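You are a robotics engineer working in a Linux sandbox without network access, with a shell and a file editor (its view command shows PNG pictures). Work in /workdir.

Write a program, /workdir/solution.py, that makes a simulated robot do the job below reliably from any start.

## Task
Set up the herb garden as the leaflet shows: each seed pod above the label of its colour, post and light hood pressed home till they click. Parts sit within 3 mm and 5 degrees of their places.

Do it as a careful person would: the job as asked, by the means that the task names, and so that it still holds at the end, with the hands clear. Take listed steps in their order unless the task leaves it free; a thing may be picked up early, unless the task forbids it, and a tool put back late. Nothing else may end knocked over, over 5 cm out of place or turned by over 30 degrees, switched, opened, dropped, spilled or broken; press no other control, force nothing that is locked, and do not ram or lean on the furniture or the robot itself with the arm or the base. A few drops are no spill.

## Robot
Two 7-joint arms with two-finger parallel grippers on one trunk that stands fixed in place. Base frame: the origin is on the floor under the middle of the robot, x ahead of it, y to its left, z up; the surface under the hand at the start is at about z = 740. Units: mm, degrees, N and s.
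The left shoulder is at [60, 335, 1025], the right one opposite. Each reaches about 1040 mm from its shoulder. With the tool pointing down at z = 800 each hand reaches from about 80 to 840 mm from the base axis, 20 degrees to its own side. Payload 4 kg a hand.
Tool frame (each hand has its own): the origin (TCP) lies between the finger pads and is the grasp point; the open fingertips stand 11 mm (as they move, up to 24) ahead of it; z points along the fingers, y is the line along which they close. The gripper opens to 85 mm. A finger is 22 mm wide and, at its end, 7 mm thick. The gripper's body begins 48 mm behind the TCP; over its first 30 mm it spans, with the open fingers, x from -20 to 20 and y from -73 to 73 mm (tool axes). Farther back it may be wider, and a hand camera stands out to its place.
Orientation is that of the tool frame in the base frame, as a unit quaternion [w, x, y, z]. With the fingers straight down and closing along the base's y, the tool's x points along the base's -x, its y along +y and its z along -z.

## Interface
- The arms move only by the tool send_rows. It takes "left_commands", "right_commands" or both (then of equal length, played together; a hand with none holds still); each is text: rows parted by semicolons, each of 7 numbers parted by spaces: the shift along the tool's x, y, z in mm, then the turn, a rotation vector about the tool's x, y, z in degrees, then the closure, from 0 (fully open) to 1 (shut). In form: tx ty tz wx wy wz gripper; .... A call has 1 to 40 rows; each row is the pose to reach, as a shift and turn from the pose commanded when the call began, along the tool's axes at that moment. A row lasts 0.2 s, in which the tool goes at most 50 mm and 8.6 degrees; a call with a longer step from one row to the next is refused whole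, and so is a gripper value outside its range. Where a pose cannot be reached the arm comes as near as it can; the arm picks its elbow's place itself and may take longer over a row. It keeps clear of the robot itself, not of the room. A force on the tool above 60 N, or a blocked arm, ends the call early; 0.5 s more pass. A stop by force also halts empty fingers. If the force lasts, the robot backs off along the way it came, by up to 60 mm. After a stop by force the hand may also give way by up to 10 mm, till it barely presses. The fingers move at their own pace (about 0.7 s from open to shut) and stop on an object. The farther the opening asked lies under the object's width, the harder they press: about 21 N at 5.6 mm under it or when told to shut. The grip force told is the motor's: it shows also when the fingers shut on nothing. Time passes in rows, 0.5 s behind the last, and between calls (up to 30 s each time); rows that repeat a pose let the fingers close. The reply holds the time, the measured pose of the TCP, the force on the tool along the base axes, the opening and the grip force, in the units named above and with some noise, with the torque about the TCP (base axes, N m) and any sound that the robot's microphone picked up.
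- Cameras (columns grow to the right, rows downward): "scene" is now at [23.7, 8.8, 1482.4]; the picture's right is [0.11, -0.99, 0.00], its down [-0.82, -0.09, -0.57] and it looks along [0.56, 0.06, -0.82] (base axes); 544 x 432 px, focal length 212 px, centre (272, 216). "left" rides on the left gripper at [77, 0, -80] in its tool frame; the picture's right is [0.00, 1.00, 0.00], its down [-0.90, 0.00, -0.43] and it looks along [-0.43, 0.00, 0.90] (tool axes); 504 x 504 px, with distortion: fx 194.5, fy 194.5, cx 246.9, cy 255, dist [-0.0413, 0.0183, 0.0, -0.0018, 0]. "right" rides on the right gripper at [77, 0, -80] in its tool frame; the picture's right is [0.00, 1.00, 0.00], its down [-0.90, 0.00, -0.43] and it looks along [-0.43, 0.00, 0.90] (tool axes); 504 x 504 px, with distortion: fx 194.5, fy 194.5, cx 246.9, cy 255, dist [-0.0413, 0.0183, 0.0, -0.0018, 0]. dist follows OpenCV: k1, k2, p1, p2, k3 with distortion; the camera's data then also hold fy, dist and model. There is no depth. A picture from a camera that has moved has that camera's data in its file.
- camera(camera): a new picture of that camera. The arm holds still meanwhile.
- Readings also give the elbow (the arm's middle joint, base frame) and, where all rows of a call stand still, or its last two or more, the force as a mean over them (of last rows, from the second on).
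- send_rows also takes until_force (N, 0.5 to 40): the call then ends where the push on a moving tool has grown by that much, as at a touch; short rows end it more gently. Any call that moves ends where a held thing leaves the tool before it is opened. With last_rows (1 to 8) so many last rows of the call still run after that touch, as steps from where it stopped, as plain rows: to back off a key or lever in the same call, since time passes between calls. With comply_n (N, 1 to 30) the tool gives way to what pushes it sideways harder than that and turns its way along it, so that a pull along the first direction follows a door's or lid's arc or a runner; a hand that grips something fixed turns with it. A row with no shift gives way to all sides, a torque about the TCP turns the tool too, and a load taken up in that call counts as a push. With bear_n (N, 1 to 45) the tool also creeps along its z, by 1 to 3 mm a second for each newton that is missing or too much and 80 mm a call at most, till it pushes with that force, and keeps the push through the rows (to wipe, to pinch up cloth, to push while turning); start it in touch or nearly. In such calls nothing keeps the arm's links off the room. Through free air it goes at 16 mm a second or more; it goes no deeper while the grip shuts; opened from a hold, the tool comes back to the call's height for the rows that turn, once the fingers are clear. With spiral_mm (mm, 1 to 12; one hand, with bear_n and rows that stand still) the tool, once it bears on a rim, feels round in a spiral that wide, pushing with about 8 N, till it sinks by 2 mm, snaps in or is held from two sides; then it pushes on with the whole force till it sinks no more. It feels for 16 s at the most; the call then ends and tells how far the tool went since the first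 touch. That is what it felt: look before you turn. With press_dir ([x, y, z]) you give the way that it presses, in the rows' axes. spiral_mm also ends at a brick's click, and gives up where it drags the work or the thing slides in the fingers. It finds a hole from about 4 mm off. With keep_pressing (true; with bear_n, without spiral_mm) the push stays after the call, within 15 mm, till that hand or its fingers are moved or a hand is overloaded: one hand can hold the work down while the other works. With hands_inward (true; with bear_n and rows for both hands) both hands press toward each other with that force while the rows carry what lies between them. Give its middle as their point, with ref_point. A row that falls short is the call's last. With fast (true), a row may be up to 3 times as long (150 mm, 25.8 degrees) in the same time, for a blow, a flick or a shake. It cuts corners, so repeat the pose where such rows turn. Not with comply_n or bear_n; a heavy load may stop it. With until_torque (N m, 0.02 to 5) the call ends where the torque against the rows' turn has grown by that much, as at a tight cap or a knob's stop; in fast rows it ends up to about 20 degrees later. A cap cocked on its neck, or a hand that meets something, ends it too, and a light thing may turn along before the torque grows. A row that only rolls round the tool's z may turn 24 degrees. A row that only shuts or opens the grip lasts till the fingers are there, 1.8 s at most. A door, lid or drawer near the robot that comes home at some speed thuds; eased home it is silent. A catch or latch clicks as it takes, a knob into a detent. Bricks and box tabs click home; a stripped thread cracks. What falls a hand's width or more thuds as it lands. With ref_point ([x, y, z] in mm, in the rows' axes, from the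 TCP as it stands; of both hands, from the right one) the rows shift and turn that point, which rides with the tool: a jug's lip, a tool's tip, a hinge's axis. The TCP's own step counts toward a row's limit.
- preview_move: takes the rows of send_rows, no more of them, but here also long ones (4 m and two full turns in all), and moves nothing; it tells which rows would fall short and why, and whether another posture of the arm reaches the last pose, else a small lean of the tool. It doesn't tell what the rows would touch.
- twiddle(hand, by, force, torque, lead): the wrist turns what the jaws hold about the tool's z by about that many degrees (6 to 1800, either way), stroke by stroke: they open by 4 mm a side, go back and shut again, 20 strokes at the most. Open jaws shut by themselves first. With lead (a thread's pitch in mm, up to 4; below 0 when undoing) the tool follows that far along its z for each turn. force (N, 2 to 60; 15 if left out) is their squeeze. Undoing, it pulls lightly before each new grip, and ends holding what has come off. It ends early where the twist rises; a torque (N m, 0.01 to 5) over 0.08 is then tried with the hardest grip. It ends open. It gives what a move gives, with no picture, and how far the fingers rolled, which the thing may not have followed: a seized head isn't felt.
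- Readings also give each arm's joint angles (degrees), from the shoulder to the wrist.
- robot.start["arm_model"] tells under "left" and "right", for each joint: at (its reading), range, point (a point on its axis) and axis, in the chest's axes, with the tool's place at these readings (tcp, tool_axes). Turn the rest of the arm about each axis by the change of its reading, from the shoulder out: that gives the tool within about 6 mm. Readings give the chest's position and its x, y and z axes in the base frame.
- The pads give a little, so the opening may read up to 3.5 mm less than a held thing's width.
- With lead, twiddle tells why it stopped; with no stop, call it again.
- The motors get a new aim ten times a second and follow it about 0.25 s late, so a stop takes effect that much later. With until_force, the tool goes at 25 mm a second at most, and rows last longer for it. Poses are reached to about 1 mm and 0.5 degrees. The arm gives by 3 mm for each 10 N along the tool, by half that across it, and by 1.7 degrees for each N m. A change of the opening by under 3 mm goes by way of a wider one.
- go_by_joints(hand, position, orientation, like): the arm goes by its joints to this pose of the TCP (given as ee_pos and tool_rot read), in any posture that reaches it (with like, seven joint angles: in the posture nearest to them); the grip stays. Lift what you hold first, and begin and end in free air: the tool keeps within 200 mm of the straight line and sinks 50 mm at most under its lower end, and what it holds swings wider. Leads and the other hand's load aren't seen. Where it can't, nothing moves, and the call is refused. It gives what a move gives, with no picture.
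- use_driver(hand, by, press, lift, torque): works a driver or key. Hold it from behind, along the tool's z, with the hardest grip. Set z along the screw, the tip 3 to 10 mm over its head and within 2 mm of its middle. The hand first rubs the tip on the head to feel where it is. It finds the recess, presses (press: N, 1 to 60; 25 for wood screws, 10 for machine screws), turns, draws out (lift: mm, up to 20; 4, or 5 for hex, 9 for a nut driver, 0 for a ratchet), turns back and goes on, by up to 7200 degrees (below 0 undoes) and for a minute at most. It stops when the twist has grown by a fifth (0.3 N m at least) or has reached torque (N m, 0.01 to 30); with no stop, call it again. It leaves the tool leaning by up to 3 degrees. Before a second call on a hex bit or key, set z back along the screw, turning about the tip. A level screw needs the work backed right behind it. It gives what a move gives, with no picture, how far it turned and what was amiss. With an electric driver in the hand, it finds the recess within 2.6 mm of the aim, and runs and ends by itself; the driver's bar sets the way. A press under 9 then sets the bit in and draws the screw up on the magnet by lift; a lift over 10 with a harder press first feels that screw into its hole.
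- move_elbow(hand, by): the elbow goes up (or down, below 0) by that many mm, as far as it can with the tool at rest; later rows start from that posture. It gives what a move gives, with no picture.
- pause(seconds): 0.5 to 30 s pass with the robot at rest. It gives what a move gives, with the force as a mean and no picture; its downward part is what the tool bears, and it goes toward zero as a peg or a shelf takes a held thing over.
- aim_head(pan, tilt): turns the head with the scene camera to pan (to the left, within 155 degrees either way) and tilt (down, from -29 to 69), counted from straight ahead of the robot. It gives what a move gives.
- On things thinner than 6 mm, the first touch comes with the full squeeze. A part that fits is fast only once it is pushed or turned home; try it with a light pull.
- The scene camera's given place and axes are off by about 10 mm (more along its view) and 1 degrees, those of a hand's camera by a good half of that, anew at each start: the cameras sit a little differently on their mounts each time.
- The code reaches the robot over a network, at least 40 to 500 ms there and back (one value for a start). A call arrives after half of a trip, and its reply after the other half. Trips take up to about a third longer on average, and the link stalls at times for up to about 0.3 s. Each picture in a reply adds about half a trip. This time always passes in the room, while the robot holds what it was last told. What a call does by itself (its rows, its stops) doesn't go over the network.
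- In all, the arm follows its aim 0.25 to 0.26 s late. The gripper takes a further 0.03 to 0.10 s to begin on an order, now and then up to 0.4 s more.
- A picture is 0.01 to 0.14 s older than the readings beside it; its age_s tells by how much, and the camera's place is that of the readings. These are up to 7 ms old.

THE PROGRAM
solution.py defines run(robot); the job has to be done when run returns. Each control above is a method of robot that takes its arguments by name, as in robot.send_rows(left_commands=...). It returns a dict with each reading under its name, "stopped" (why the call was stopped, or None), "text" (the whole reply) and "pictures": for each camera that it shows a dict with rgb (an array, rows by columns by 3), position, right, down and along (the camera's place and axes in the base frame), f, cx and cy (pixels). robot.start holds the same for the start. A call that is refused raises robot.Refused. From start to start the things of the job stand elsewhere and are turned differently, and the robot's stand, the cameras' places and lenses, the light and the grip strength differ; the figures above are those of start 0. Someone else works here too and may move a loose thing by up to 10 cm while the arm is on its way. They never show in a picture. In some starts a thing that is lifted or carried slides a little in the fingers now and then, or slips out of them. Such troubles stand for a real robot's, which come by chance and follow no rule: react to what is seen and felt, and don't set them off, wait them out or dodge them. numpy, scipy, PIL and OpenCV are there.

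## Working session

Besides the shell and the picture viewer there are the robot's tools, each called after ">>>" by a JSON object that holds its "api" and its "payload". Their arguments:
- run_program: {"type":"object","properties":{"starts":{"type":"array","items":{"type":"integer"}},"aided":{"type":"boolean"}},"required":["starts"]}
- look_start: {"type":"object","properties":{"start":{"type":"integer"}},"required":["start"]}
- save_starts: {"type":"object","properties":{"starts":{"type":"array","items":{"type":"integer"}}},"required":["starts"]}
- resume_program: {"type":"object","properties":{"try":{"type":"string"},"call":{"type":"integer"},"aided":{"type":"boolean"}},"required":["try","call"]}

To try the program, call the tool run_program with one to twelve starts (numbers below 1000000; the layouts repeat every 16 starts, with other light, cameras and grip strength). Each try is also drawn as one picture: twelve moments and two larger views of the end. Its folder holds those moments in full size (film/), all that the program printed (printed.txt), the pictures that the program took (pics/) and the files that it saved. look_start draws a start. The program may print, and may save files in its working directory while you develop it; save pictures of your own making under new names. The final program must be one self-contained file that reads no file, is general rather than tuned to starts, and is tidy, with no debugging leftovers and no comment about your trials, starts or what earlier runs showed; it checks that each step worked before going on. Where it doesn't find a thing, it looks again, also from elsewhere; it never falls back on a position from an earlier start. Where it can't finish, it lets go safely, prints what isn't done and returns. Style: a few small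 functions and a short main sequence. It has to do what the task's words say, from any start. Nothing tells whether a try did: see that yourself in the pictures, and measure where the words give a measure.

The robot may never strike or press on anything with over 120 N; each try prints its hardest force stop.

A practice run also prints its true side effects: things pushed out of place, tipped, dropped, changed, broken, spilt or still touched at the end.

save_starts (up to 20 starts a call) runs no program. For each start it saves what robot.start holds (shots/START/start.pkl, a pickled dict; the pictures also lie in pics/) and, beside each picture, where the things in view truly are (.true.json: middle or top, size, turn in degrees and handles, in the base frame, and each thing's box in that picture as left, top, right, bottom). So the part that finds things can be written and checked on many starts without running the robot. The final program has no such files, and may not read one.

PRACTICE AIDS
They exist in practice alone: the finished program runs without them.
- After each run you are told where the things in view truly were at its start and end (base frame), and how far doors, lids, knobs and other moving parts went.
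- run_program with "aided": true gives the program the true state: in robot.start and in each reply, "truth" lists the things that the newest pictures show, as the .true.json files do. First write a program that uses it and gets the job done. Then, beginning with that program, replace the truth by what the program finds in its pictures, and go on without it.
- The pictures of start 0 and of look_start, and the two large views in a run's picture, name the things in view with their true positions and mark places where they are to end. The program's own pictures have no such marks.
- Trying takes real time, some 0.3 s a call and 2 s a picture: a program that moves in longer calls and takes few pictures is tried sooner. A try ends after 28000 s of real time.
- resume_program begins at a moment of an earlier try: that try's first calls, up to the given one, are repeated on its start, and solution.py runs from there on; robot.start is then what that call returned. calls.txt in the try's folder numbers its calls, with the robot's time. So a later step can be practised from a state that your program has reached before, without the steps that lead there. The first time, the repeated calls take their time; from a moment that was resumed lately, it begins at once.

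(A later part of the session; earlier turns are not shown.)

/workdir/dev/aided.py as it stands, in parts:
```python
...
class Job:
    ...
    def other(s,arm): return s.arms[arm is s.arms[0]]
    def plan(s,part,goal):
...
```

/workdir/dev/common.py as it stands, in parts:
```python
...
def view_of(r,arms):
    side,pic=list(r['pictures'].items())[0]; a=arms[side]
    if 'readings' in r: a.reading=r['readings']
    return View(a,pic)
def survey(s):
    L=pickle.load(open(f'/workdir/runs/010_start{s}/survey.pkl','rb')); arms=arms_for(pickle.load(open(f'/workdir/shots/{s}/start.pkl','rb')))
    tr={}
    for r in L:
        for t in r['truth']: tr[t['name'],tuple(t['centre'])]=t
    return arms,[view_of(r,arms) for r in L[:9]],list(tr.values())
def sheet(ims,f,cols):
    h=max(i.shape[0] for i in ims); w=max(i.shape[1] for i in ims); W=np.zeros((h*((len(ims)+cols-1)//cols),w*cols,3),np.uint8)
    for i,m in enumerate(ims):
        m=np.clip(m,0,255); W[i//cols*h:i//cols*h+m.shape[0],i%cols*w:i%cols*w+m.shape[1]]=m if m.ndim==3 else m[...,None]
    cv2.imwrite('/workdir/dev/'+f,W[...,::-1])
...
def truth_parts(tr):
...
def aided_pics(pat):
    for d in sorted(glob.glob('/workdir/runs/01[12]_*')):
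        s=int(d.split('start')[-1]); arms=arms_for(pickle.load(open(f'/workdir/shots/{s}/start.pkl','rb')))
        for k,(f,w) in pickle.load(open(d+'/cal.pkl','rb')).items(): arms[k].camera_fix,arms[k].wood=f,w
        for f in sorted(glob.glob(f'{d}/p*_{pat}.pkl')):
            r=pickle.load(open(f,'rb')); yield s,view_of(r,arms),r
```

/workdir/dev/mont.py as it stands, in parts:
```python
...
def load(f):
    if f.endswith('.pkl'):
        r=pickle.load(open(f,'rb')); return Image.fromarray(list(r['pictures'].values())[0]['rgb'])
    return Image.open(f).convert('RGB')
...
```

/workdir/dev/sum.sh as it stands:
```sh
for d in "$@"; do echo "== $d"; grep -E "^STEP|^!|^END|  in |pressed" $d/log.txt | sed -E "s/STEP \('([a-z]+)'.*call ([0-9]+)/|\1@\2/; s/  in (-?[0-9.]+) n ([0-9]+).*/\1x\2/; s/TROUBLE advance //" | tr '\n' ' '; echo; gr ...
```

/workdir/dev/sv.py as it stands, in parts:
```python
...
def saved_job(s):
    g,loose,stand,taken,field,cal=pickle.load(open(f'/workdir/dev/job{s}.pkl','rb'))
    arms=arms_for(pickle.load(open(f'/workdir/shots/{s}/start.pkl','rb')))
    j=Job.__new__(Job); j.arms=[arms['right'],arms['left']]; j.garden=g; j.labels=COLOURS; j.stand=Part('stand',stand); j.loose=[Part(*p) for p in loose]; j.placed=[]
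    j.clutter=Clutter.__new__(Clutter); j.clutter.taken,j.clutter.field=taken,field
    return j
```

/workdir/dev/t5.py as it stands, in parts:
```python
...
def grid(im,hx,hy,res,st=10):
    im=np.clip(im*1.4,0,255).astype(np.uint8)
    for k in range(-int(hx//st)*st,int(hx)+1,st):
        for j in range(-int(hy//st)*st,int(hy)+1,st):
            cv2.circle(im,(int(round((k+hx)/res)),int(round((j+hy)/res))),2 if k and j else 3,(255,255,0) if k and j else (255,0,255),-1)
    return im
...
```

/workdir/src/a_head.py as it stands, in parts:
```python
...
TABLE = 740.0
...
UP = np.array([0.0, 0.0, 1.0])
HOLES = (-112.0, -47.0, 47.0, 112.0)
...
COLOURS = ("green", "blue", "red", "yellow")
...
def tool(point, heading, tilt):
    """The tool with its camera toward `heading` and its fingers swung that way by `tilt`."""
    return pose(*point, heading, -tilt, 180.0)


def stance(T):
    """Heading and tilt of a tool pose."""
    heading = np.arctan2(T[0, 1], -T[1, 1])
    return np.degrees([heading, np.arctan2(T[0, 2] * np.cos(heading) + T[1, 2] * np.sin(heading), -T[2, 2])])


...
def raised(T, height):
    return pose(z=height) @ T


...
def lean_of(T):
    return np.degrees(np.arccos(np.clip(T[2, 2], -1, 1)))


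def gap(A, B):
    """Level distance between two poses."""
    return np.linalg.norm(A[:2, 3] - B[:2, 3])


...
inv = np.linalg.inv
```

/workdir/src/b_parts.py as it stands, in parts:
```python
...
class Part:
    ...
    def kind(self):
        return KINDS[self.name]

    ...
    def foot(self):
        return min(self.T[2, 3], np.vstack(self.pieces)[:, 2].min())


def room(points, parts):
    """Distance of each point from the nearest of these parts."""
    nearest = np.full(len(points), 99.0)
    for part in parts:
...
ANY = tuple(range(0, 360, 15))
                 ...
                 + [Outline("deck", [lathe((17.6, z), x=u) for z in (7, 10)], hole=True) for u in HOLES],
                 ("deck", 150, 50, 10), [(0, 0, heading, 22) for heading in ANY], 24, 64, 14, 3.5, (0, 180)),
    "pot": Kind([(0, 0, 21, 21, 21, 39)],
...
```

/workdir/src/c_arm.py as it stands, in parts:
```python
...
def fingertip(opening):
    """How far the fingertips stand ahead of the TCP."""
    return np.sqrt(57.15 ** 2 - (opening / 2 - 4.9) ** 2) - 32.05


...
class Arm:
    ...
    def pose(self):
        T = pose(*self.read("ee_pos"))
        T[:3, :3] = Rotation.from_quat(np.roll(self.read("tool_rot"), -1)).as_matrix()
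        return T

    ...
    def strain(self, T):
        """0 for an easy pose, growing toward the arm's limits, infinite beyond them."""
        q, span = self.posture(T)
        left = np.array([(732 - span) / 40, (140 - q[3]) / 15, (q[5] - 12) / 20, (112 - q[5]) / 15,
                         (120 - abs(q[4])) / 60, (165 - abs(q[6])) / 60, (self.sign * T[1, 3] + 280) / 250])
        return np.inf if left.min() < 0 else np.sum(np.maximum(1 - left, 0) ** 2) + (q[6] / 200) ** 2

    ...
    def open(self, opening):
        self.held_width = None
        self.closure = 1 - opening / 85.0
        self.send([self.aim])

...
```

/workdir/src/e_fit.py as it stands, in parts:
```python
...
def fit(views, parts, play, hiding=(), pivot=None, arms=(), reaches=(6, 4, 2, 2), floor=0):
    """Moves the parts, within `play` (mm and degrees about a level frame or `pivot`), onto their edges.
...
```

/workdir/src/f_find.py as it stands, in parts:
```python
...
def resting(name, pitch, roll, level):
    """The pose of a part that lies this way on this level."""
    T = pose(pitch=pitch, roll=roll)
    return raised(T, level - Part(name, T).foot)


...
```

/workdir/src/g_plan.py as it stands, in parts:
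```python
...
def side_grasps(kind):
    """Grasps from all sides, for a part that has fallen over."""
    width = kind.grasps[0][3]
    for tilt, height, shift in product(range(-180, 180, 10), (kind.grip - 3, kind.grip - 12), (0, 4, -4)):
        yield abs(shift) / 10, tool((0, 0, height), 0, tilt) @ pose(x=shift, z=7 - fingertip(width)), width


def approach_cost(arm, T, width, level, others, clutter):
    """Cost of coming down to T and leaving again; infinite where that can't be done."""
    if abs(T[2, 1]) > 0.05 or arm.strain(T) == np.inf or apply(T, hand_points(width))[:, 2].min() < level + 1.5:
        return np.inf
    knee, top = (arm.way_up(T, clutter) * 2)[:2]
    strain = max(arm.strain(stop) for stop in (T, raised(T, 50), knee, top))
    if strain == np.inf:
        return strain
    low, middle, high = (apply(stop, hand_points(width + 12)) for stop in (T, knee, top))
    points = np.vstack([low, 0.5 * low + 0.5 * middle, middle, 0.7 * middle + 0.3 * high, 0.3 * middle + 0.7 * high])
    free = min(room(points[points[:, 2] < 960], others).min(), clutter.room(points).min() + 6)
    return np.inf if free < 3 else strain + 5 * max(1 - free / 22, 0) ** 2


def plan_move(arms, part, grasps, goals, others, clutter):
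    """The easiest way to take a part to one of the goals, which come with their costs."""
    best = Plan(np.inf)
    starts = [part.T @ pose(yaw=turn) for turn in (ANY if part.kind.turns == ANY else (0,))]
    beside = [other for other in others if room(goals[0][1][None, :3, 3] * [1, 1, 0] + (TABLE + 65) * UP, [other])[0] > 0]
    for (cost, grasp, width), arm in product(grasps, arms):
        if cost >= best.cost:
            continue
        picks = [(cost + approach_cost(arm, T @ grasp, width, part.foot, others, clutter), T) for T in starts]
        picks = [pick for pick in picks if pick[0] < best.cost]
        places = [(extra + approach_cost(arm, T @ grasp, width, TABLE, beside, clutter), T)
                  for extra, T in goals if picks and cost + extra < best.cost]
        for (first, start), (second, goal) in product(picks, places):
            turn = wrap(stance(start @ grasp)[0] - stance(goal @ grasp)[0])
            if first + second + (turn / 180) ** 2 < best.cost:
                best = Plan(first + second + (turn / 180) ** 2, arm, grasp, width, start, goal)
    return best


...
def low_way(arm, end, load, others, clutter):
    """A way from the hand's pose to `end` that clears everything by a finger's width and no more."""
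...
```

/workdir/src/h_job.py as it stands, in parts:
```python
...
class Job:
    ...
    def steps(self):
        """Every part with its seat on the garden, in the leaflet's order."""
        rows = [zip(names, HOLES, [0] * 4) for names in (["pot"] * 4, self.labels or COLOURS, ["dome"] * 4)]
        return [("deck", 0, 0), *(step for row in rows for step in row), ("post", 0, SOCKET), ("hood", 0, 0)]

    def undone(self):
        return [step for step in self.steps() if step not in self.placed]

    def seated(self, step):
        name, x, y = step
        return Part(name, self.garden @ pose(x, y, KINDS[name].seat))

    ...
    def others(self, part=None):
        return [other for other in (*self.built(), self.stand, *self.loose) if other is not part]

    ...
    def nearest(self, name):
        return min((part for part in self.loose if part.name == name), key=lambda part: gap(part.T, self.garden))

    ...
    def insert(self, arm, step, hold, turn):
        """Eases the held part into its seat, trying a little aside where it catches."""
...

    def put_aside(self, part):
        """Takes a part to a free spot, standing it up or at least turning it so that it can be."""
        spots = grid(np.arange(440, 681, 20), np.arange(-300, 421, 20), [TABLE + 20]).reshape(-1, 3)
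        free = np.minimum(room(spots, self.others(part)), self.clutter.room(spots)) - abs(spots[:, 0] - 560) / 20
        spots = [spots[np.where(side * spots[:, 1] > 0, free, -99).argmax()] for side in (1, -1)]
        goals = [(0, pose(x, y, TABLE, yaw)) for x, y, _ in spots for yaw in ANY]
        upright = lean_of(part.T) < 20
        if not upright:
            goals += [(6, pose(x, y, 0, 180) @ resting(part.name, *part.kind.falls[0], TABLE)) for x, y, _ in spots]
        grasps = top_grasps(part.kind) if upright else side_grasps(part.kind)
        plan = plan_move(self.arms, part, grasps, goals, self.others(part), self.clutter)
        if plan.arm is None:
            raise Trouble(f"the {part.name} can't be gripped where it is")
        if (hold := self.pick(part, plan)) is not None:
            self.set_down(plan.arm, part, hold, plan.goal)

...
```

```bash
cd /workdir; sh dev/sum.sh runs/017*
```

```text
== runs/017_start64
|deck@0 ! the deck is not in its place call 36 |deck@36 -0.1x1 |pot@73 3.9x1 |pot@91 3.6x1 |pot@108 4.5x1 |pot@125 4.8x1 |green@142 2.1x1 |blue@159 4.7x1 |red@176 1.7x1 |yellow@193 3.2x1 |dome@210 ! the dome is not in its place call 226 |dome@226 ! aside dome call 247 ! the dome can't be gripped where it is call 247 |dome@247 ! aside dome call 267 ! the dome can't be gripped where it is call 267 |dome@267 ! aside dome call 287 ! the dome can't be gripped where it is call 287 END 288 696.1 cpu 101 
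Not done (the dome can't be gripped where it is): dome, dome, dome, dome, post, hood
== runs/017_start65
|deck@0 ! the deck is not where it was call 24 |deck@24 -0.1x1 |pot@60 4.1x1 |pot@77 5.1x1 |pot@94 5.0x2 |pot@114 9.8x1 |green@131 7.2x1 |blue@149 2.2x1 |red@166 4.5x1 |yellow@183 2.0x1 |dome@200 1.5x1 |dome@217 1.5x1 |dome@235 2.1x1 |dome@252 1.3x1 |post@269 0.4x1   pressed 0.4 True |hood@286 0.2x1   pressed 0.2 True END 304 598.9 cpu 58 
== runs/017_start66
|deck@0 -0.2x1 |pot@39 4.4x1 |pot@56 4.4x1 |pot@73 4.2x1 |pot@90 7.6x1 |green@107 2.3x1 |blue@124 3.6x1 |red@141 5.2x1 |yellow@160 2.8x1 |dome@177 1.2x1 |dome@195 1.4x1 |dome@212 1.1x1 |dome@229 2.1x1 |post@246 0.4x1   pressed 0.4 True |hood@263 0.5x2   pressed 0.5 True END 283 598.8 cpu 39 
== runs/017_start67
|deck@0 ! the deck is not where it was call 25 |deck@25 3.2x2 |pot@65 9.0x2 |pot@85 11.9x1 |pot@102 8.7x1 |pot@119 11.6x1 |green@136 ! the garden is not where it was call 153 |green@153 9.6x1 ! the garden is not where it was call 190 |green@190 ! a green is not to be seen call 211 |green@211 ! a green is not to be seen call 231 END 232 506.9 cpu 104 
Not done (a green is not to be seen): green, blue, red, yellow, dome, dome, dome, dome, post, hood
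== runs/017_start70
|deck@0 0.1x1 |pot@36 4.5x1 |pot@53 4.4x1 |pot@70 4.2x1 |pot@87 7.3x1 |green@104 1.3x1 |blue@121 2.0x1 |red@138 1.8x1 |yellow@155 ! the yellow is not where it was call 159 |yellow@159 2.7x1 |dome@196 1.6x1 |dome@213 0.8x1 |dome@231 -0.4x1 |dome@248 0.8x1 |post@265 0.2x1   pressed 0.2 True |hood@282 0.1x1   pressed 0.1 True END 302 586.4 cpu 55 
== runs/017_start71
|deck@0 0.3x4 |pot@46 5.1x1 |pot@64 5.0x1 |pot@81 5.6x1 |pot@98 6.9x1 |green@115 1.8x1 |blue@132 0.9x1 |red@149 5.9x1 |yellow@166 3.8x1 |dome@183 1.6x1 |dome@200 2.6x1 |dome@217 0.5x1 |dome@235 0.4x1 |post@252 |post@256 -0.1x1   pressed -0.1 True |hood@273 0.1x1   pressed 0.1 True END 292 578.8 cpu 35 
== runs/017_start73
|deck@0 0.3x1 |pot@36 5.0x1 |pot@53 5.4x1 |pot@70 6.9x1 |pot@87 5.5x1 |green@104 2.5x1 |blue@121 4.2x1 |red@138 2.6x1 |yellow@155 2.5x1 |dome@172 1.3x1 |dome@189 1.5x1 |dome@207 1.2x1 |dome@224 0.2x1 |post@241 0.2x1   pressed 0.2 True |hood@258 0.1x1   pressed 0.1 True END 278 555.4 cpu 34 
== runs/017_start75
|deck@0 -0.1x1 |pot@36 4.4x1 |pot@53 4.3x1 |pot@70 7.1x1 |pot@87 6.5x1 |green@104 5.1x1 |blue@121 4.9x1 |red@138 3.3x1 |yellow@155 3.3x1 |dome@172 1.1x1 |dome@189 1.2x1 |dome@206 1.4x1 |dome@224 -0.2x1 |post@241 0.1x1   pressed 0.1 True |hood@258 0.1x1   pressed 0.1 True END 279 626.7 cpu 39 
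```

```bash
cd /workdir; sed -n 1,22p runs/017_start67/log.txt | cut -c1-150; grep -A22 "STEP ('green'" runs/017_start67/log.txt | cut -c1-130 | head -34; awk '$1>=55 && $1<=65' runs/017_start67/spy.txt | cut -c1-120; grep -B1 -A8 "dome'.*call 210" runs/017_start64/log.txt | cut -c1-130; grep "^survey 2" runs/017_start64/log.txt | cut -c1-300;  awk '$1>=216 && $1<=226' runs/017_start64/spy.txt | cut -c1-220; grep -h "left the tool\|thud" runs/017*/spy.txt | cut -c1-200
```

```text
STEP ('deck', 0, 0) call 0
    20 calibrate deck [0.93 0.77] d [-2.1 -1.3  0. ] 0.1 err [ 0.1 -1.5  0.1  0.1  0. ]
    20 calibrate deck [0.93 0.75 0.88] d [-0.1 -0.1  0. ] -0.0 err [ 0.  -1.6  0.   0.1  0. ]
    20 calibrate deck [0.91 0.73 0.88 0.89 0.85 0.87 0.78 0.93 0.91 0.93 0.91] d [-0.1  0.1  0. ] 0.0 err [-0.1 -1.5  0.1  0.1  0. ]
survey 20 ('green', 'blue', 'red', 'yellow') [417.2 125.3] 6 [('deck', 661, -4, 745, 0), ('hood', 782, 519, 752, 0), ('post', 692, -216, 831, 0), ('gr
  plan 0.47 left [661.  -4.] [-7. 10.] [-84.  10.] w 22
    23 measure deck [0.9] d [-0.8 -0.1 -0. ] 0.1 err [-0.9 -1.6  0.   0.1  0. ]
    25 measure deck [0.05] d [-0.8  0.4  0. ] 0.7 err [  4.3 -55.2   0.    0.8   0. ]
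! TROUBLE advance the deck is not where it was call 25
STEP ('deck', 0, 0) call 25
survey 46 ('green', 'blue', 'red', 'yellow') [416.7 125.4] 6 [('deck', 655, 50, 745, 0), ('hood', 782, 519, 752, 0), ('post', 692, -216, 831, 0), ('gr
  plan 0.4 left [655.  50.] [ 8. 10.] [-69.  10.] w 22
    49 measure deck [0.92] d [-0.7 -0.1 -0. ] 0.0 err [-1.  -1.2 -0.   0.3  0. ]
    51 measure deck [0.8] d [ 0.1  0.2 -0.1] -0.0 err [-1.  -1.  -0.1  0.3  0. ]
    53 measure deck [0.83] d [ 0.1 -1.  -0. ] 0.1 err [-0.9 -0.9 -0.1  0.4  0. ]
    56 find_garden_again tank [0.73] d [ 0.   0.3 -0. ] 0.5 err [-1.2 -1.4 -0.   0.3  0. ]
    58 find_garden_again tank [0.89] d [ 0.8 -0.2 -0. ] -0.4 err [-0.3 -1.6 -0.  -0.1  0. ]
    61 find_garden_again tank [0.9] d [ 0.5 -0.8  0. ] 0.2 err [ 0.1 -2.4  0.   0.   0. ]
  in 3.2 n 2 call 62
    65 shows_seated deck [0.93] d [ 0.1 -3.1  2.7] -0.1 err [ 0.1 -1.3 -0.4 -0.  -0. ]
STEP ('pot', -112.0, 0) call 65
  plan 0.14 left [429. 278.] [-61.   0.] [-54.   0.] w 41
STEP ('green', -112.0, 0) call 136
  plan 0.94 left [743. 301.] [119. -20.] [ 36. -20.] w 26.5
    140 is_as_thought green [0.94] d [0.2 0.  0. ] 0.0 err [-1.1 -1.4  0.5  0.   0. ]
    140 measure green [0.94] d [ 0. -0.  0.] 0.0 err [-1.1 -1.5  0.5  0.   0. ]
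    142 measure green [0.76] d [-0.   0.7 -0. ] 0.0 err [-1.1 -0.8  0.5  0.   0. ]
    144 measure green [0.92] d [-1.3 -1.4  0. ] 0.0 err [-0.4 -1.1 -0.5  0.  -1. ]
    147 aim_at green [0.76] d [ 0.5 -0.7  0.9] -0.0 err [-0.6 -0.3  0.8  0.  -0.2]
    147 find_garden_again deck [0.39] d [0.2 1.8 0. ] -0.5 err [-1.6 -1.9 -3.  -0.4 -4. ]
! TROUBLE advance the garden is not where it was call 153
STEP ('green', -112.0, 0) call 153
survey 174 ('green', 'blue', 'red', 'yellow') [419.1 121.9] 6 [('hood', 782, 518, 752, 0), ('post', 692, -216, 831, 0), ('green', 
  plan 0.94 left [742. 300.] [119. -20.] [ 36. -20.] w 26.5
    177 is_as_thought green [0.91] d [-0.   0.1  0. ] 0.0 err [-1.3 -2.2  0.5  0.   0. ]
    177 measure green [0.9] d [-0.  0.  0.] 0.0 err [-1.3 -2.2  0.5  0.   0. ]
    179 measure green [0.77] d [-0.4  0.4 -0. ] 0.0 err [-1.7 -1.8  0.5  0.   0. ]
    181 measure green [0.89] d [-1.3 -0.9 -0. ] 0.0 err [-1.  -1.7 -0.5  0.   0. ]
    184 aim_at green [0.77] d [-0.1 -1.4  0.7] 0.0 err [-0.8  0.3  1.   0.   1. ]
    184 find_garden_again deck [0.41] d [-0.1  0.1  0. ] 0.1 err [-1.  -2.  -3.  -0.3 -4. ]
    186 aim_at green [0.57] d [ 1.1 -0.8  1. ] 0.0 err [-0.1  0.6  1.4  0.  -0.3]
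    186 find_garden_again deck [0.41] d [ 0.4 -0.2  0. ] 0.0 err [-0.7 -2.2 -3.  -0.3 -4. ]
  in 9.6 n 1 call 187
    190 find_garden_again deck [0.38] d [-0.2 -0.6  0. ] 0.2 err [ 0.1 -1.8 -3.  -0.1 -4. ]
! TROUBLE advance the garden is not where it was call 190
STEP ('green', -112.0, 0) call 190
! TROUBLE advance a green is not to be seen call 211
STEP ('green', -112.0, 0) call 211
! TROUBLE advance a green is not to be seen call 231
END 232 506.9 cpu 104
55 send carry 157.6 left [415.4, 128.3, 883.1] w 22.1 F [0.1, -0.8, -1.8] [0, 25, -32, 114, 11, 37, 32]  
57 send insert 158.9 left [415.9, 128.7, 858.2] w 22.1 F [-0.3, 0.9, -0.3] [2, 28, -30, 116, 13, 32, 31]  
59 send insert 161.9 left [416.9, 129.0, 848.9] w 22.1 F [-0.5, -0.3, -0.4] [2, 29, -29, 117, 13, 31, 30] stopped in row
60 send insert 162.9 left [418.7, 128.3, 858.2] w 22.1 F [0.2, 0.1, -1.5] [2, 28, -30, 116, 13, 32, 31]  
62 send insert 166.0 left [417.1, 128.0, 847.0] w 22.1 F [-0.1, -0.2, 0.1] [2, 29, -29, 117, 13, 30, 30] stopped in row 
63 send open 167.0 left [416.9, 127.9, 847.0] w 34.3 F [0.5, 0.9, -0.3] [3, 29, -29, 117, 14, 30, 30]  
64 send let_go 168.4 left [417.5, 127.6, 903.3] w 34.3 F [-0.3, -0.5, 0.2] [-1, 23, -33, 113, 9, 40, 33]  
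    210 shows_seated yellow [0.83] d [-0.6 -0.6  0.4] 0.0 err [ 0.9 -0.4  0.4  0.   0.3]
STEP ('dome', -112.0, 0) call 210
  plan 0.13 left [ 367. -113.] [-48.  -0.] [-53.   0.] w 42
    214 is_as_thought dome [0.89] d [-0.2 -0.4  0. ] -0.0 err [ 0.8 -1.   0.5 -0.   0. ]
    214 measure dome [0.9] d [-0. -0.  0.] -0.0 err [ 0.8 -1.   0.5 -0.   0. ]
    216 measure dome [0.93] d [0.1 0.4 0. ] 0.0 err [ 0.9 -0.6  0.5 -0.   0. ]
    218 measure dome [0.93] d [0.1 0.1 0. ] -0.0 err [ 1.  -0.5 -0.5 -0.   0. ]
    224 find_garden_again deck [0.94] d [-0.1 -0.8 -0. ] 0.1 err [ 0.3 -0.4 -0.  -0.1  0. ]
    224 shows_seated dome [0.54] d [ 0.9 -1.1 -0.1] 0.0 err [ 187.1  206.4   77.9    0.  -178. ]
    226 find_garden_again deck [0.91] d [-0.1 -0.  -0. ] 0.0 err [ 0.2 -0.4 -0.  -0.1  0. ]
survey 20 ('green', 'blue', 'red', 'yellow') [548.7  15.4] -83 [('deck', 724, -1, 745, 0), ('hood', 633, 419, 752, 0), ('post', 662, -239, 831, 0), ('green', 717, 293, 763, 0), ('blue', 757, 237, 763, 0), ('red', 662, 320, 763, 0), ('yellow', 487, 230, 764, 0), ('pot', 412, 229, 759, 0), ('pot', 606
survey 247 ('green', 'blue', 'red', 'yellow') [549.1  14.7] -83 [('hood', 633, 419, 752, 0), ('post', 662, -239, 831, 0), ('dome', 817, -248, 758, 0), ('dome', 351, -81, 758, 179), ('dome', 593, -347, 758, 0), ('dome', 446, -265, 758, 0)] [[0.4, -5.3, -4.7, -0.7, -0.4, 0.3], [-2.7, 5.8, -6.6, 0.1, -
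survey 267 ('green', 'blue', 'red', 'yellow') [549.1  14.6] -83 [('hood', 633, 419, 752, 0), ('post', 662, -239, 831, 0), ('dome', 351, -81, 758, 179), ('dome', 817, -248, 758, 0), ('dome', 593, -346, 758, 0), ('dome', 445, -265, 758, 0)] [[0.4, -5.3, -4.7, -0.7, -0.4, 0.3], [-2.7, 5.8, -6.6, 0.1, -
survey 287 ('green', 'blue', 'red', 'yellow') [549.1  14.6] -83 [('hood', 632, 419, 752, 0), ('post', 662, -239, 831, 0), ('dome', 351, -81, 758, 179), ('dome', 817, -248, 758, 0), ('dome', 593, -346, 758, 0), ('dome', 446, -265, 758, 0)] [[0.4, -5.3, -4.7, -0.7, -0.4, 0.3], [-2.7, 5.8, -6.6, 0.1, -
217 send shut 505.3 left [366.8, -112.9, 776.1] w 41.3 F [-0.8, 0.1, 0.2] [55, 48, -1, 86, 1, 46, -8]  
219 send pick 507.4 left [366.9, -113.2, 826.3] w 41.3 F [0.0, 0.3, 0.6] [55, 44, -1, 84, 1, 52, -8]  
220 send carry 511.1 left [466.4, 29.6, 875.7] w 0.0 F [-0.2, 0.1, -0.1] [34, 36, -3, 89, 2, 55, 13] stopped in row 14 (left hand): the held thing left the tool; the comma 
221 send rise 513.4 left [463.2, 29.4, 1010.2] w 0.0 F [0.4, 0.9, -0.3] [34, 28, -4, 76, 2, 76, 13]  
222 go_b swing 515.2 left [536.4, 126.8, 1010.2] w 0.0 F [-0.2, 0.8, 0.8] [22, 30, -1, 73, 0, 77, 30]  
223 send come_over 517.1 left [537.4, 127.2, 913.2] w 54.0 F [-0.5, 0.8, -0.1] [22, 35, -1, 83, 1, 62, 29]  
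225 send shows_seated 519.2 left [537.1, 126.4, 939.3] w 54.0 F [-0.3, 0.3, 0.2] [22, 33, -1, 81, 1, 66, 29]  
30 send carry 98.3 right [645.4, -0.6, 874.9] w 0.0 F [0.0, -0.1, 0.1] [22, 47, -4, 70, -13, 48, 47] stopped in row 9 (right hand): the held thing left the tool; the comma 
220 send carry 511.1 left [466.4, 29.6, 875.7] w 0.0 F [-0.2, 0.1, -0.1] [34, 36, -3, 89, 2, 55, 13] stopped in row 14 (left hand): the held thing left the tool; the comma 
```

```bash
cd /workdir/dev; cat > show.py <<'E'
from common import *
import sys
ims=[]
for a in sys.argv[1:]:
    d,k=a.split(':'); d=glob.glob('/workdir/runs/'+d.replace('_','_start'))[0]
    r=pickle.load(open(f'{d}/c{int(k):03d}.pkl','rb')); im=list(r['pictures'].values())[0]['rgb']; im=np.clip(im*(130/np.median(im[:300])),0,255).astype(np.uint8).copy()
    cv2.putText(im,a,(5,495),0,.7,(255,255,0),2); ims.append(im)
sheet(ims,'a.png',min(3,len(ims)) if len(ims)!=4 else 2)
E
ls ../runs/017_start67/c{05,06,14,15}*.pkl ../runs/017_start64/c2[23]*.pkl | sed 's/.*start//' | tr '\n' ' '
```

```text
64/c224.pkl 64/c226.pkl 64/c231.pkl 64/c233.pkl 64/c235.pkl 64/c237.pkl 67/c051.pkl 67/c053.pkl 67/c056.pkl 67/c058.pkl 67/c061.pkl 67/c065.pkl 67/c069.pkl 67/c140.pkl 67/c142.pkl 67/c144.pkl 67/c147.pkl 67/c158.pkl 
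```

```bash
cd /workdir/dev; cat > t26.py <<'E'
from sv import *
rng=np.random.default_rng(int(sys.argv[1])); N=int(sys.argv[2]); res=[]
for i in range(N):
    s=rng.choice([1,2,3,4,8,10,12,15,23,32,37,38,41,43]); j=saved_job(s); k=rng.integers(1,13)
    for st in j.steps()[:k]: j.loose.remove(j.nearest(st[0])); j.placed.append(st)
    st=j.undone()[0]; p=j.nearest(st[0]); lie=p.kind.falls[int(rng.random()<.25)]
    while True:
        f=rng.random(); xy=f*p.T[:2,3]+(1-f)*j.seated(st).T[:2,3]+rng.normal(0,45,2)
        T=pose(*xy,0,rng.uniform(0,360))@resting(p.name,*lie,TABLE); q=Part(p.name,T)
        if room(q.body,j.others(p)).min()>2 and j.clutter.room(q.body).min()>0: break
    p.T=T; log=[]; t0=time.time(); near=room(q.body,j.others(p)).min()
    def pick(part,plan):
        log.append((plan.arm.side[0],round(plan.cost,1).item(),stance(plan.start@plan.grasp).round().tolist(),stance(plan.goal@plan.grasp).round().tolist(),plan.goal[:2,3].round().tolist()))
        plan.arm.aim=raised(plan.start@plan.grasp,50); return inv(plan.grasp)
    def set_down(arm,part,hold,T):
        low_way(arm,raised(T,45)@inv(hold),Part(part.name,hold).body,j.others(part),j.clutter); part.T=T
    j.pick,j.set_down=pick,set_down
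    try:
        while lean_of(p.T)>20 and len(log)<4: j.put_aside(p)
    except Trouble as e: log.append(str(e))
    res.append(lean_of(p.T)<20); print(s,p.name,lie,xy.round(),'dir',round(np.degrees(np.arctan2(T[1,2],T[0,2]))),'near',round(near),res[-1],round(time.time()-t0),log,flush=True)
print(np.mean(res))
E
(timeout 500 python3 t26.py 0 12 > o0.txt & timeout 500 python3 t26.py 1 12 > o1.txt; wait); cat o0.txt o1.txt | cut -c1-230
```

```text
38 yellow (90, 0) [672. 102.] dir -23 near 65 False 0 ["the yellow can't be gripped where it is"]
4 dome (180, 0) [ 524. -228.] dir 63 near 69 False 6 ["the dome can't be gripped where it is"]
2 dome (90, 0) [ 563. -175.] dir 138 near 31 True 2 [('r', 8.4, [138.0, 10.0], [180.0, 10.0], [560.0, 80.0]), ('r', 4.6, [180.0, -20.0], [-45.0, 70.0], [560.0, 80.0])]
12 dome (90, 0) [ 484. -218.] dir 140 near 99 True 1 [('r', 1.8, [140.0, -40.0], [-75.0, 50.0], [560.0, -260.0])]
41 pot (81, 0) [627. 152.] dir -40 near 13 False 3 [('l', 15.3, [-40.0, -11.0], [180.0, -11.0], [680.0, -100.0]), ('r', 9.5, [180.0, -1.0], [180.0, -1.0], [680.0, -100.0]), ('r', 9.5, [180.0, -1.0], [180.0, -1.0], [680.0, -100.0])
2 dome (90, 0) [ 572. -114.] dir -136 near 10 False 1 ["the dome can't be gripped where it is"]
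1 pot (81, 0) [538. 221.] dir 21 near 43 True 1 [('l', 2.7, [21.0, -21.0], [-105.0, 60.0], [560.0, 280.0])]
32 green (180, 0) [648. 150.] dir 19 near 49 False 3 ["the green can't be gripped where it is"]
15 green (180, 0) [609. 135.] dir -16 near 66 False 3 ["the green can't be gripped where it is"]
3 blue (90, 0) [593. 235.] dir 166 near 40 True 1 [('r', 3.4, [-14.0, 70.0], [-90.0, -20.0], [640.0, -80.0])]
38 dome (90, 0) [ 470. -108.] dir -96 near 8 False 1 ["the dome can't be gripped where it is"]
37 dome (90, 0) [622.  84.] dir -15 near 12 False 0 ["the dome can't be gripped where it is"]
0.3333333333333333
12 red (90, 0) [537.  56.] dir 152 near 15 True 1 [('r', 3.9, [-28.0, 40.0], [-120.0, -50.0], [500.0, -300.0])]
4 dome (90, 0) [ 466. -209.] dir 100 near 46 False 4 [('r', 8.2, [100.0, 10.0], [180.0, 10.0], [560.0, 140.0]), ('r', 8.8, [180.0, -10.0], [180.0, -10.0], [560.0, 140.0]), ('r', 8.8, [180.0, -10.0], [180.0, -10.0], [560.0, 140.0])
37 pot (81, 0) [487.  37.] dir -177 near 14 True 2 [('r', 2.3, [-177.0, -31.0], [-60.0, 50.0], [580.0, -300.0])]
32 red (90, 0) [687. 270.] dir 170 near 99 False 0 ["the red can't be gripped where it is"]
23 pot (180, 0) [629.  37.] dir 101 near 6 False 3 ["the pot can't be gripped where it is"]
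12 pot (81, 0) [397. 170.] dir 174 near 55 True 1 [('r', 1.1, [-6.0, 31.0], [90.0, -50.0], [500.0, -300.0])]
8 dome (90, 0) [ 527. -156.] dir -29 near 87 True 1 [('r', 1.2, [-29.0, -20.0], [-15.0, 70.0], [560.0, 200.0])]
43 dome (90, 0) [494. -12.] dir -132 near 48 True 1 [('l', 0.9, [48.0, 50.0], [75.0, -40.0], [560.0, 300.0])]
2 dome (90, 0) [ 382. -230.] dir 88 near 99 True 1 [('r', 3.3, [88.0, -20.0], [-45.0, 70.0], [560.0, 80.0])]
3 pot (180, 0) [718. 120.] dir 131 near 99 False 3 ["the pot can't be gripped where it is"]
4 blue (90, 0) [476. 167.] dir -81 near 39 False 1 ["the blue can't be gripped where it is"]
3 dome (90, 0) [ 434. -121.] dir -180 near 99 True 1 [('l', 0.9, [-180.0, -40.0], [-120.0, 50.0], [560.0, -80.0])]
0.5833333333333334
```

```bash
cd /workdir/dev; cat > t27.py <<'E'
from sv import *
j=saved_job(8); a=j.arms[1]
class No:
    def room(s,p): return np.full(len(p),199.)
for x,y in ((400,100),(560,100),(560,330),(700,100),(700,330)):
  print(x,y)
  for tilt in (-40,-30,-20,40,50,60,70):
    row=''
    for h in range(-180,180,15):
        T=tool((x,y,770),h,tilt); c=approach_cost(a,T,30,740,[],No())
        row+=('%3d'%min(c*10,99) if c<np.inf else '  t' if a.strain(T)<np.inf else '  .')
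    print('%4d'%tilt,row)
E
python3 t27.py
```

```text
400 100
 -40   .  5  1  0  0  0  1  6  t  t  t  t  8  2  0  0  0  0  2 13  .  .  .  .
 -30  14  3  1  1  0  0  0  0  1  3  3  2  0  0  0  0  0  1  1  9  .  .  .  .
 -20  11  4  2  1  1  0  0  0  0  0  0  0  0  0  0  0  1  1  3  8  .  .  .  .
  40  21 14 12 11 12 14  .  .  .  .  .  .  .  . 15 12 11 12 13 17  .  .  .  .
  50   t  t 13 13 14  .  .  .  .  .  .  .  .  .  . 15 13 13 16  t  .  .  .  .
  60   t  t 16 14 15  .  .  t  .  .  .  .  .  .  .  . 14 13  t  t  .  .  .  .
  70   .  t  t 14  .  .  . 26  .  .  .  .  t  .  .  . 15  t  t  .  .  .  .  .
560 100
 -40   .  4  1  1  1  1  t  t  .  .  .  .  .  t  t  5  0  1  1  1  6  .  .  .
 -30  10  3  2  1  1  1  3  t  t  t  t  t  t  t 10  1  1  1  1  2  4 15  .  .
 -20   9  4  2  2  1  1  0  2  7  t  t  t  t  5  1  0  1  1  2  3  6 12  .  .
  40   .  t  t  9  7  6  7  9 18  .  .  .  . 14  8  6  6  7  t  t  .  .  .  .
  50   .  .  t  t  7  8 10 16  .  .  .  .  .  . 13  9  8  7  t  .  .  .  .  .
  60   .  .  .  t  8  9 13  .  .  .  .  .  .  . 17 11  9 10  t  .  .  .  .  .
  70   .  .  .  . 10 10 15  .  .  .  .  .  .  .  . 13  9  t  .  .  .  .  .  .
560 330
 -40   .  .  .  3  1  1  0  0  6  t  t  t  t  t  t  t  5  0  0  1  1  3  .  .
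 -30   .  .  9  2  1  1  1  0  1  6  t  t  t  t  t  5  0  0  1  1  1  2 10  .
 -20   .  .  8  3  2  1  1  0  0  0  1  2  2  2  0  0  0  0  1  1  2  3  9  .
  40   .  .  t  t 12  9  8  8 10 17  .  .  .  .  . 17 10  8  8  9 13  t  t  .
  50   .  .  .  t  t  9 10 11 15  .  .  .  .  .  .  . 14 11 10  9  t  t  .  .
  60   .  .  .  .  t 11 11 13  .  .  .  .  .  .  .  .  . 13 11 13  t  .  .  .
  70   .  .  .  .  .  t 11 14  .  .  .  .  .  .  .  .  . 14 11  t  .  .  .  .
700 100
 -40  11  2  2  1  4 10  .  .  .  .  .  .  .  .  .  .  .  8  1  2  2  7  .  .
 -30   9  5  3  2  6  7  .  .  .  .  .  .  .  .  .  .  8  7  2  2  4  7  .  .
 -20  12  7  4  3  7  7 10  .  .  .  .  .  .  .  .  .  7  8  4  3  6 10  t  .
  40   .  .  .  .  .  8  3  3  4 11  .  . 16  5  3  3  4 11  .  .  .  .  .  .
  50   .  .  .  .  .  8  4  5 10  .  .  .  . 13  6  4  4  .  .  .  .  .  .  .
  60   .  .  .  .  .  9  5  9 17  .  .  .  . 21 11  6  4  .  .  .  .  .  .  .
  70   .  .  .  .  .  .  7 12 22  .  .  .  .  . 14  8  6  .  .  .  .  .  .  .
700 330
 -40   .  .  5  2  1  1  3 11  .  .  .  .  .  .  .  .  . 10  2  1  1  2  5  .
 -30   .  .  5  3  2  1  3 11  t  .  .  .  .  .  .  .  t  9  2  1  2  3  5  .
 -20   . 14  8  4  2  2  2 12  7  t  .  .  .  .  . 13  9 11  2  2  2  4  8 14
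  40   .  .  .  .  . 12  4  4  4  5 12  .  .  . 11  5  4  4  4 14  .  .  .  .
  50   .  .  .  .  .  .  5  5  6 11 23  .  .  . 22 11  6  5  6  .  .  .  .  .
  60   .  .  .  .  .  .  7  6  9 17  .  .  .  .  . 16  9  6  8  .  .  .  .  .
  70   .  .  .  .  .  .  9  7 12 21  .  .  .  .  . 20 12  7 11  .  .  .  .  .
```

```bash
cd /workdir/dev; cat > t28.py <<'E'
from common import *
np.set_printoptions(suppress=True,linewidth=220,precision=2)
FL={'pot':(68,75),'dome':(68,84,90,96),'[gbry]*':(86,90)}
for name in sys.argv[1:]:
    D=[]
    for s,v,r in aided_pics(name+'_after'):
        P=truth_parts(r['truth']); Q=[p for p in P if p.name==name or (name=='[gbry]*' and p.name in COLOURS)]; dk=[p for p in P if p.name=='deck']
        if not Q or not dk: continue
        q=min(Q,key=lambda p:np.linalg.norm(p.middle-v.tool[:3,3]))
        if gap(q.T,v.tool)>90: continue
        seats=[dk[0].T@pose(u,0,q.kind.seat-64) for u in HOLES]
        emp=[T for T in seats if min(gap(T,p.T) for p in Q)>20 and gap(T,q.T)<100]
        D.append((s,v,q,emp))
    for fl in FL[name]:
        Y=[];N=[]
        for s,v,q,emp in D:
            for T,out in [(q.T,Y)]+[(T,N) for T in emp]:
                p=Part(q.name,T.copy()); u=fit([v],[p],(2,2,2,1,2,2),floor=TABLE+fl)[0]; out.append((u,*(p.middle-Part(q.name,T).middle),s))
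        Y,N=np.array(Y),np.array(N); print(name,fl,'seated',np.sort(Y[:,0])[:6],Y[Y[:,0].argsort()[:2],4],'off',Y[:,1:4].mean(0),abs(Y[:,1:4]).max(0),'empty',np.sort(N[:,0])[-5:],len(N),flush=True)
E
python3 t28.py dome & python3 t28.py pot '[gbry]*'; wait
```

```text
dome 68 seated [0.62 0.75 0.76 0.77 0.8  0.8 ] [23. 38.] off [0.83 0.14 2.22] [2.61 2.28 3.53] empty [0.51 0.51 0.53 0.6  0.68] 30
pot 68 seated [0.56 0.71 0.79 0.8  0.8  0.82] [38. 36.] off [ 0.72 -0.32  1.12] [2.85 2.18 2.45] empty [0.22 0.22 0.24 0.38 0.42] 36
dome 84 seated [0.65 0.68 0.7  0.71 0.72 0.78] [37. 23.] off [ 0.19 -0.22  1.32] [1.29 1.5  2.59] empty [0.32 0.33 0.34 0.36 0.47] 30
pot 75 seated [0.7  0.79 0.8  0.82 0.82 0.82] [38. 37.] off [ 0.67 -0.28  1.01] [2.68 1.77 2.47] empty [0.76 0.76 0.76 0.78 0.78] 36
dome 90 seated [0.67 0.71 0.74 0.74 0.75 0.76] [24. 23.] off [ 0.15 -0.19  1.25] [1.29 1.56 2.59] empty [0.33 0.34 0.36 0.38 0.39] 30
dome 96 seated [0.49 0.69 0.72 0.72 0.73 0.73] [37. 23.] off [ 0.04 -0.22  1.07] [1.29 1.58 2.59] empty [0.33 0.35 0.37 0.38 0.38] 30
[gbry]* 86 seated [0.   0.59 0.6  0.62 0.63 0.67] [19. 17.] off [-0.26  0.24  0.69] [1.48 1.95 2.2 ] empty [0.21 0.22 0.29 0.35 0.56] 33
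[gbry]* 90 seated [0.   0.68 0.72 0.74 0.75 0.79] [19. 24.] off [-0.21  0.21  0.72] [1.37 1.26 2.2 ] empty [0.32 0.33 0.36 0.38 0.67] 33
```

```bash
cd /workdir; python3 - <<'E'
import sys; sys.path.insert(0,'dev'); from ed import sub
sub('src/b_parts.py',("24, 64, 14, 3.5, (0, 180))","24, 64, 14, 1.5, (0, 180))"))
sub('src/g_plan.py',
('''    """Grasps from all sides, for a part that has fallen over."""
    width = kind.grasps[0][3]
    for tilt, height, shift in product(range(-180, 180, 10), (kind.grip - 3, kind.grip - 12), (0, 4, -4)):
        yield abs(shift) / 10, tool((0, 0, height), 0, tilt) @ pose(x=shift, z=7 - fingertip(width)), width
''','''    """Grasps from all sides and by its ends, for a part that has fallen over."""
    width, length = kind.grasps[0][3], kind.blocks[0][-1]
    for shift, tilt, height in product((0, 4, -4), range(-180, 180, 10), (kind.grip - 3, kind.grip - 12)):
        yield abs(shift) / 10, tool((0, 0, height), 0, tilt) @ pose(x=shift, z=7 - fingertip(width)), width
    for side, tilt in product((90, -90), range(-180, 180, 30)):
        yield 1, pose(z=length / 2, roll=side) @ tool((0, 0, 0), 0, tilt) @ pose(z=6 - fingertip(length)), length
'''),
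("if abs(T[2, 1]) > 0.05 or","if abs(T[2, 1]) > 0.17 or"),
('''    beside = [other for other in others if room(goals[0][1][None, :3, 3] * [1, 1, 0] + (TABLE + 65) * UP, [other])[0] > 0]
''','''    around_start, around_goal = ([other for other in others if not other.bears(T)] for T in (part.T, goals[0][1]))
'''),
("part.foot, others, clutter), T) for T in starts]","part.foot, around_start, clutter), T) for T in starts]"),
("TABLE, beside, clutter), T)","TABLE, around_goal, clutter), T)"))
sub('src/b_parts.py',('''        return min(self.T[2, 3], np.vstack(self.pieces)[:, 2].min())
''','''        return min(self.T[2, 3], np.vstack(self.pieces)[:, 2].min())

    def bears(self, T):
        """Whether this part of the garden is below a part at T."""
        return T[2, 3] > TABLE + 25 and room([[*T[:2, 3], TABLE + 65]], [self])[0] == 0
'''))
sub('src/h_job.py',
('''        spots = grid(np.arange(440, 681, 20), np.arange(-300, 421, 20), [TABLE + 20]).reshape(-1, 3)
        free = np.minimum(room(spots, self.others(part)), self.clutter.room(spots)) - abs(spots[:, 0] - 560) / 20
        spots = [spots[np.where(side * spots[:, 1] > 0, free, -99).argmax()] for side in (1, -1)]
        goals = [(0, pose(x, y, TABLE, yaw)) for x, y, _ in spots for yaw in ANY]
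        upright = lean_of(part.T) < 20
        if not upright:
            goals += [(6, pose(x, y, 0, 180) @ resting(part.name, *part.kind.falls[0], TABLE)) for x, y, _ in spots]
''','''        spots, upright = list(self.free_spots(part)), lean_of(part.T) < 20
        goals = [(0, pose(x, y, TABLE, yaw)) for (x, y), yaw in product(spots, ANY)]
        if not upright:
            lying = resting(part.name, *part.kind.falls[0], TABLE)
            goals += [(6, pose(x, y, 0, yaw) @ lying) for (x, y), yaw in product(spots, (-90, -70, 70, 90))]
'''),
('''    def put_aside(self, part):
''','''    def free_spots(self, part):
        """A few places on the table with room around them."""
        spots = grid(np.arange(440, 701, 20), np.arange(-320, 441, 20), [TABLE + 20]).reshape(-1, 3)
        free = np.minimum(room(spots, self.others(part)), self.clutter.room(spots)) - abs(spots[:, 0] - 580) / 20
        for _ in range(5):
            best = spots[free.argmax()]
            if free.max() > 45:
                yield best[:2]
            free[np.linalg.norm(spots - best, axis=1) < 110] = 0

    def put_aside(self, part):
'''))
E
cd dev; (timeout 560 python3 t26.py 0 14 > o0.txt & timeout 560 python3 t26.py 1 14 > o1.txt; wait); cat o0.txt o1.txt | cut -c1-230 | sed 's/\.0//g'
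```

```text
38 yellow (90, 0) [672. 102.] dir -23 near 65 True 3 [('l', 6.2, [-23, 10], [-70, 10], [580, 240]), ('l', 4.1, [-70, -10], [-90, 80], [700, 140])]
4 dome (180, 0) [ 524. -228.] dir 63 near 69 True 9 [('r', 7.4, [78, -40], [90, 50], [600, -40]), ('l', 0.8, [-90, 50], [-75, -40], [500, 320])]
2 dome (90, 0) [ 563. -175.] dir 138 near 31 True 4 [('r', 6.8, [138, 10], [70, 10], [660, -60]), ('l', 1.7, [70, -30], [90, 60], [600, 320])]
12 dome (90, 0) [ 484. -218.] dir 140 near 99 True 2 [('r', 1.5, [140, -40], [135, 50], [480, -200])]
41 pot (81, 0) [627. 152.] dir -40 near 13 True 3 [('l', 7.9, [50, -15], [20, -0], [500, 340]), ('l', 1.4, [110, 31], [120, -50], [500, 340])]
2 dome (90, 0) [ 572. -114.] dir -136 near 10 True 4 [('r', 7.3, [-46, -15], [0, -0], [580, -300]), ('r', 6.4, [-90, 0], [-70, 0], [580, -300]), ('r', 4.7, [-70, -20], [-30, 70], [580, 80])]
1 pot (81, 0) [538. 221.] dir 21 near 43 True 2 [('l', 2.7, [21, -21], [105, 60], [480, 340])]
32 green (180, 0) [648. 150.] dir 19 near 49 True 5 [('l', 8.4, [64, -30], [-90, 60], [700, 120]), ('r', 5.6, [-90, -20], [105, 70], [700, -60])]
15 green (180, 0) [609. 135.] dir -16 near 66 True 6 [('l', 7.2, [-121, -40], [-90, 50], [660, 160]), ('r', 1.1, [90, 40], [165, -50], [460, 60])]
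3 blue (90, 0) [593. 235.] dir 166 near 40 True 1 [('r', 3.3, [-14, 60], [-90, -30], [660, 40])]
38 dome (90, 0) [ 470. -108.] dir -96 near 8 True 3 [('l', 7.8, [-6, 15], [0, -0], [660, 320]), ('l', 0.6, [-90, -40], [-90, 50], [700, 140])]
37 dome (90, 0) [622.  84.] dir -15 near 12 True 2 [('l', 10.1, [-15, -10], [-70, -10], [480, 320]), ('l', 0.8, [-70, -20], [-90, 70], [680, 200])]
10 pot (81, 0) [482. 171.] dir 84 near 21 True 2 [('l', 1.1, [-96, 31], [-135, -50], [680, 40])]
41 dome (90, 0) [ 672. -135.] dir -175 near 35 True 3 [('r', 9.2, [95, 60], [-20, -0], [680, -200]), ('r', 2.8, [70, -20], [-0, 70], [580, 260])]
1
12 red (90, 0) [537.  56.] dir 152 near 15 True 1 [('r', 3.9, [-28, 40], [-120, -50], [500, -300])]
4 dome (90, 0) [ 466. -209.] dir 100 near 46 True 4 [('r', 6.4, [100, 10], [70, 10], [600, -40]), ('l', 0.6, [-110, 50], [-90, -40], [500, 320])]
37 pot (81, 0) [487.  37.] dir -177 near 14 True 4 [('l', 1.8, [-177, -31], [120, 50], [480, 440])]
32 red (90, 0) [687. 270.] dir 170 near 99 True 3 [('l', 7.3, [80, -15], [0, -0], [600, 280]), ('l', 1.9, [90, -20], [-90, 70], [680, 180])]
23 pot (180, 0) [629.  37.] dir 101 near 6 False 3 ["the pot can't be gripped where it is"]
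12 pot (81, 0) [397. 170.] dir 174 near 55 True 1 [('r', 0.9, [-6, 31], [-60, -50], [440, -100])]
8 dome (90, 0) [ 527. -156.] dir -29 near 87 True 2 [('r', 1.2, [-29, -20], [-15, 70], [580, 180])]
43 dome (90, 0) [494. -12.] dir -132 near 48 True 2 [('l', 0.9, [48, 50], [60, -40], [480, 240])]
2 dome (90, 0) [ 382. -230.] dir 88 near 99 True 2 [('r', 3.1, [88, -20], [105, 70], [580, 200])]
3 pot (180, 0) [718. 120.] dir 131 near 99 True 5 [('l', 7.1, [-124, -40], [-90, 59], [640, -80]), ('r', 2.6, [-90, -21], [90, 60], [660, 220])]
4 blue (90, 0) [476. 167.] dir -81 near 39 True 3 [('l', 9.1, [9, -30], [0, -0], [500, 320]), ('l', 0.7, [-90, -30], [-90, 60], [680, 180])]
3 dome (90, 0) [ 434. -121.] dir -180 near 99 True 2 [('l', 0.9, [-180, -40], [-120, 50], [580, -80])]
15 pot (81, 0) [365. -64.] dir 54 near 28 True 3 [('r', 7.3, [144, -45], [160, -30], [540, 60]), ('l', 0.6, [-110, 31], [-120, -50], [440, 120])]
2 dome (90, 0) [ 517. -193.] dir 141 near 30 True 5 [('r', 7.1, [141, 10], [70, 10], [660, -60]), ('l', 1.7, [70, -30], [90, 60], [600, 320])]
0.9285714285714286
```

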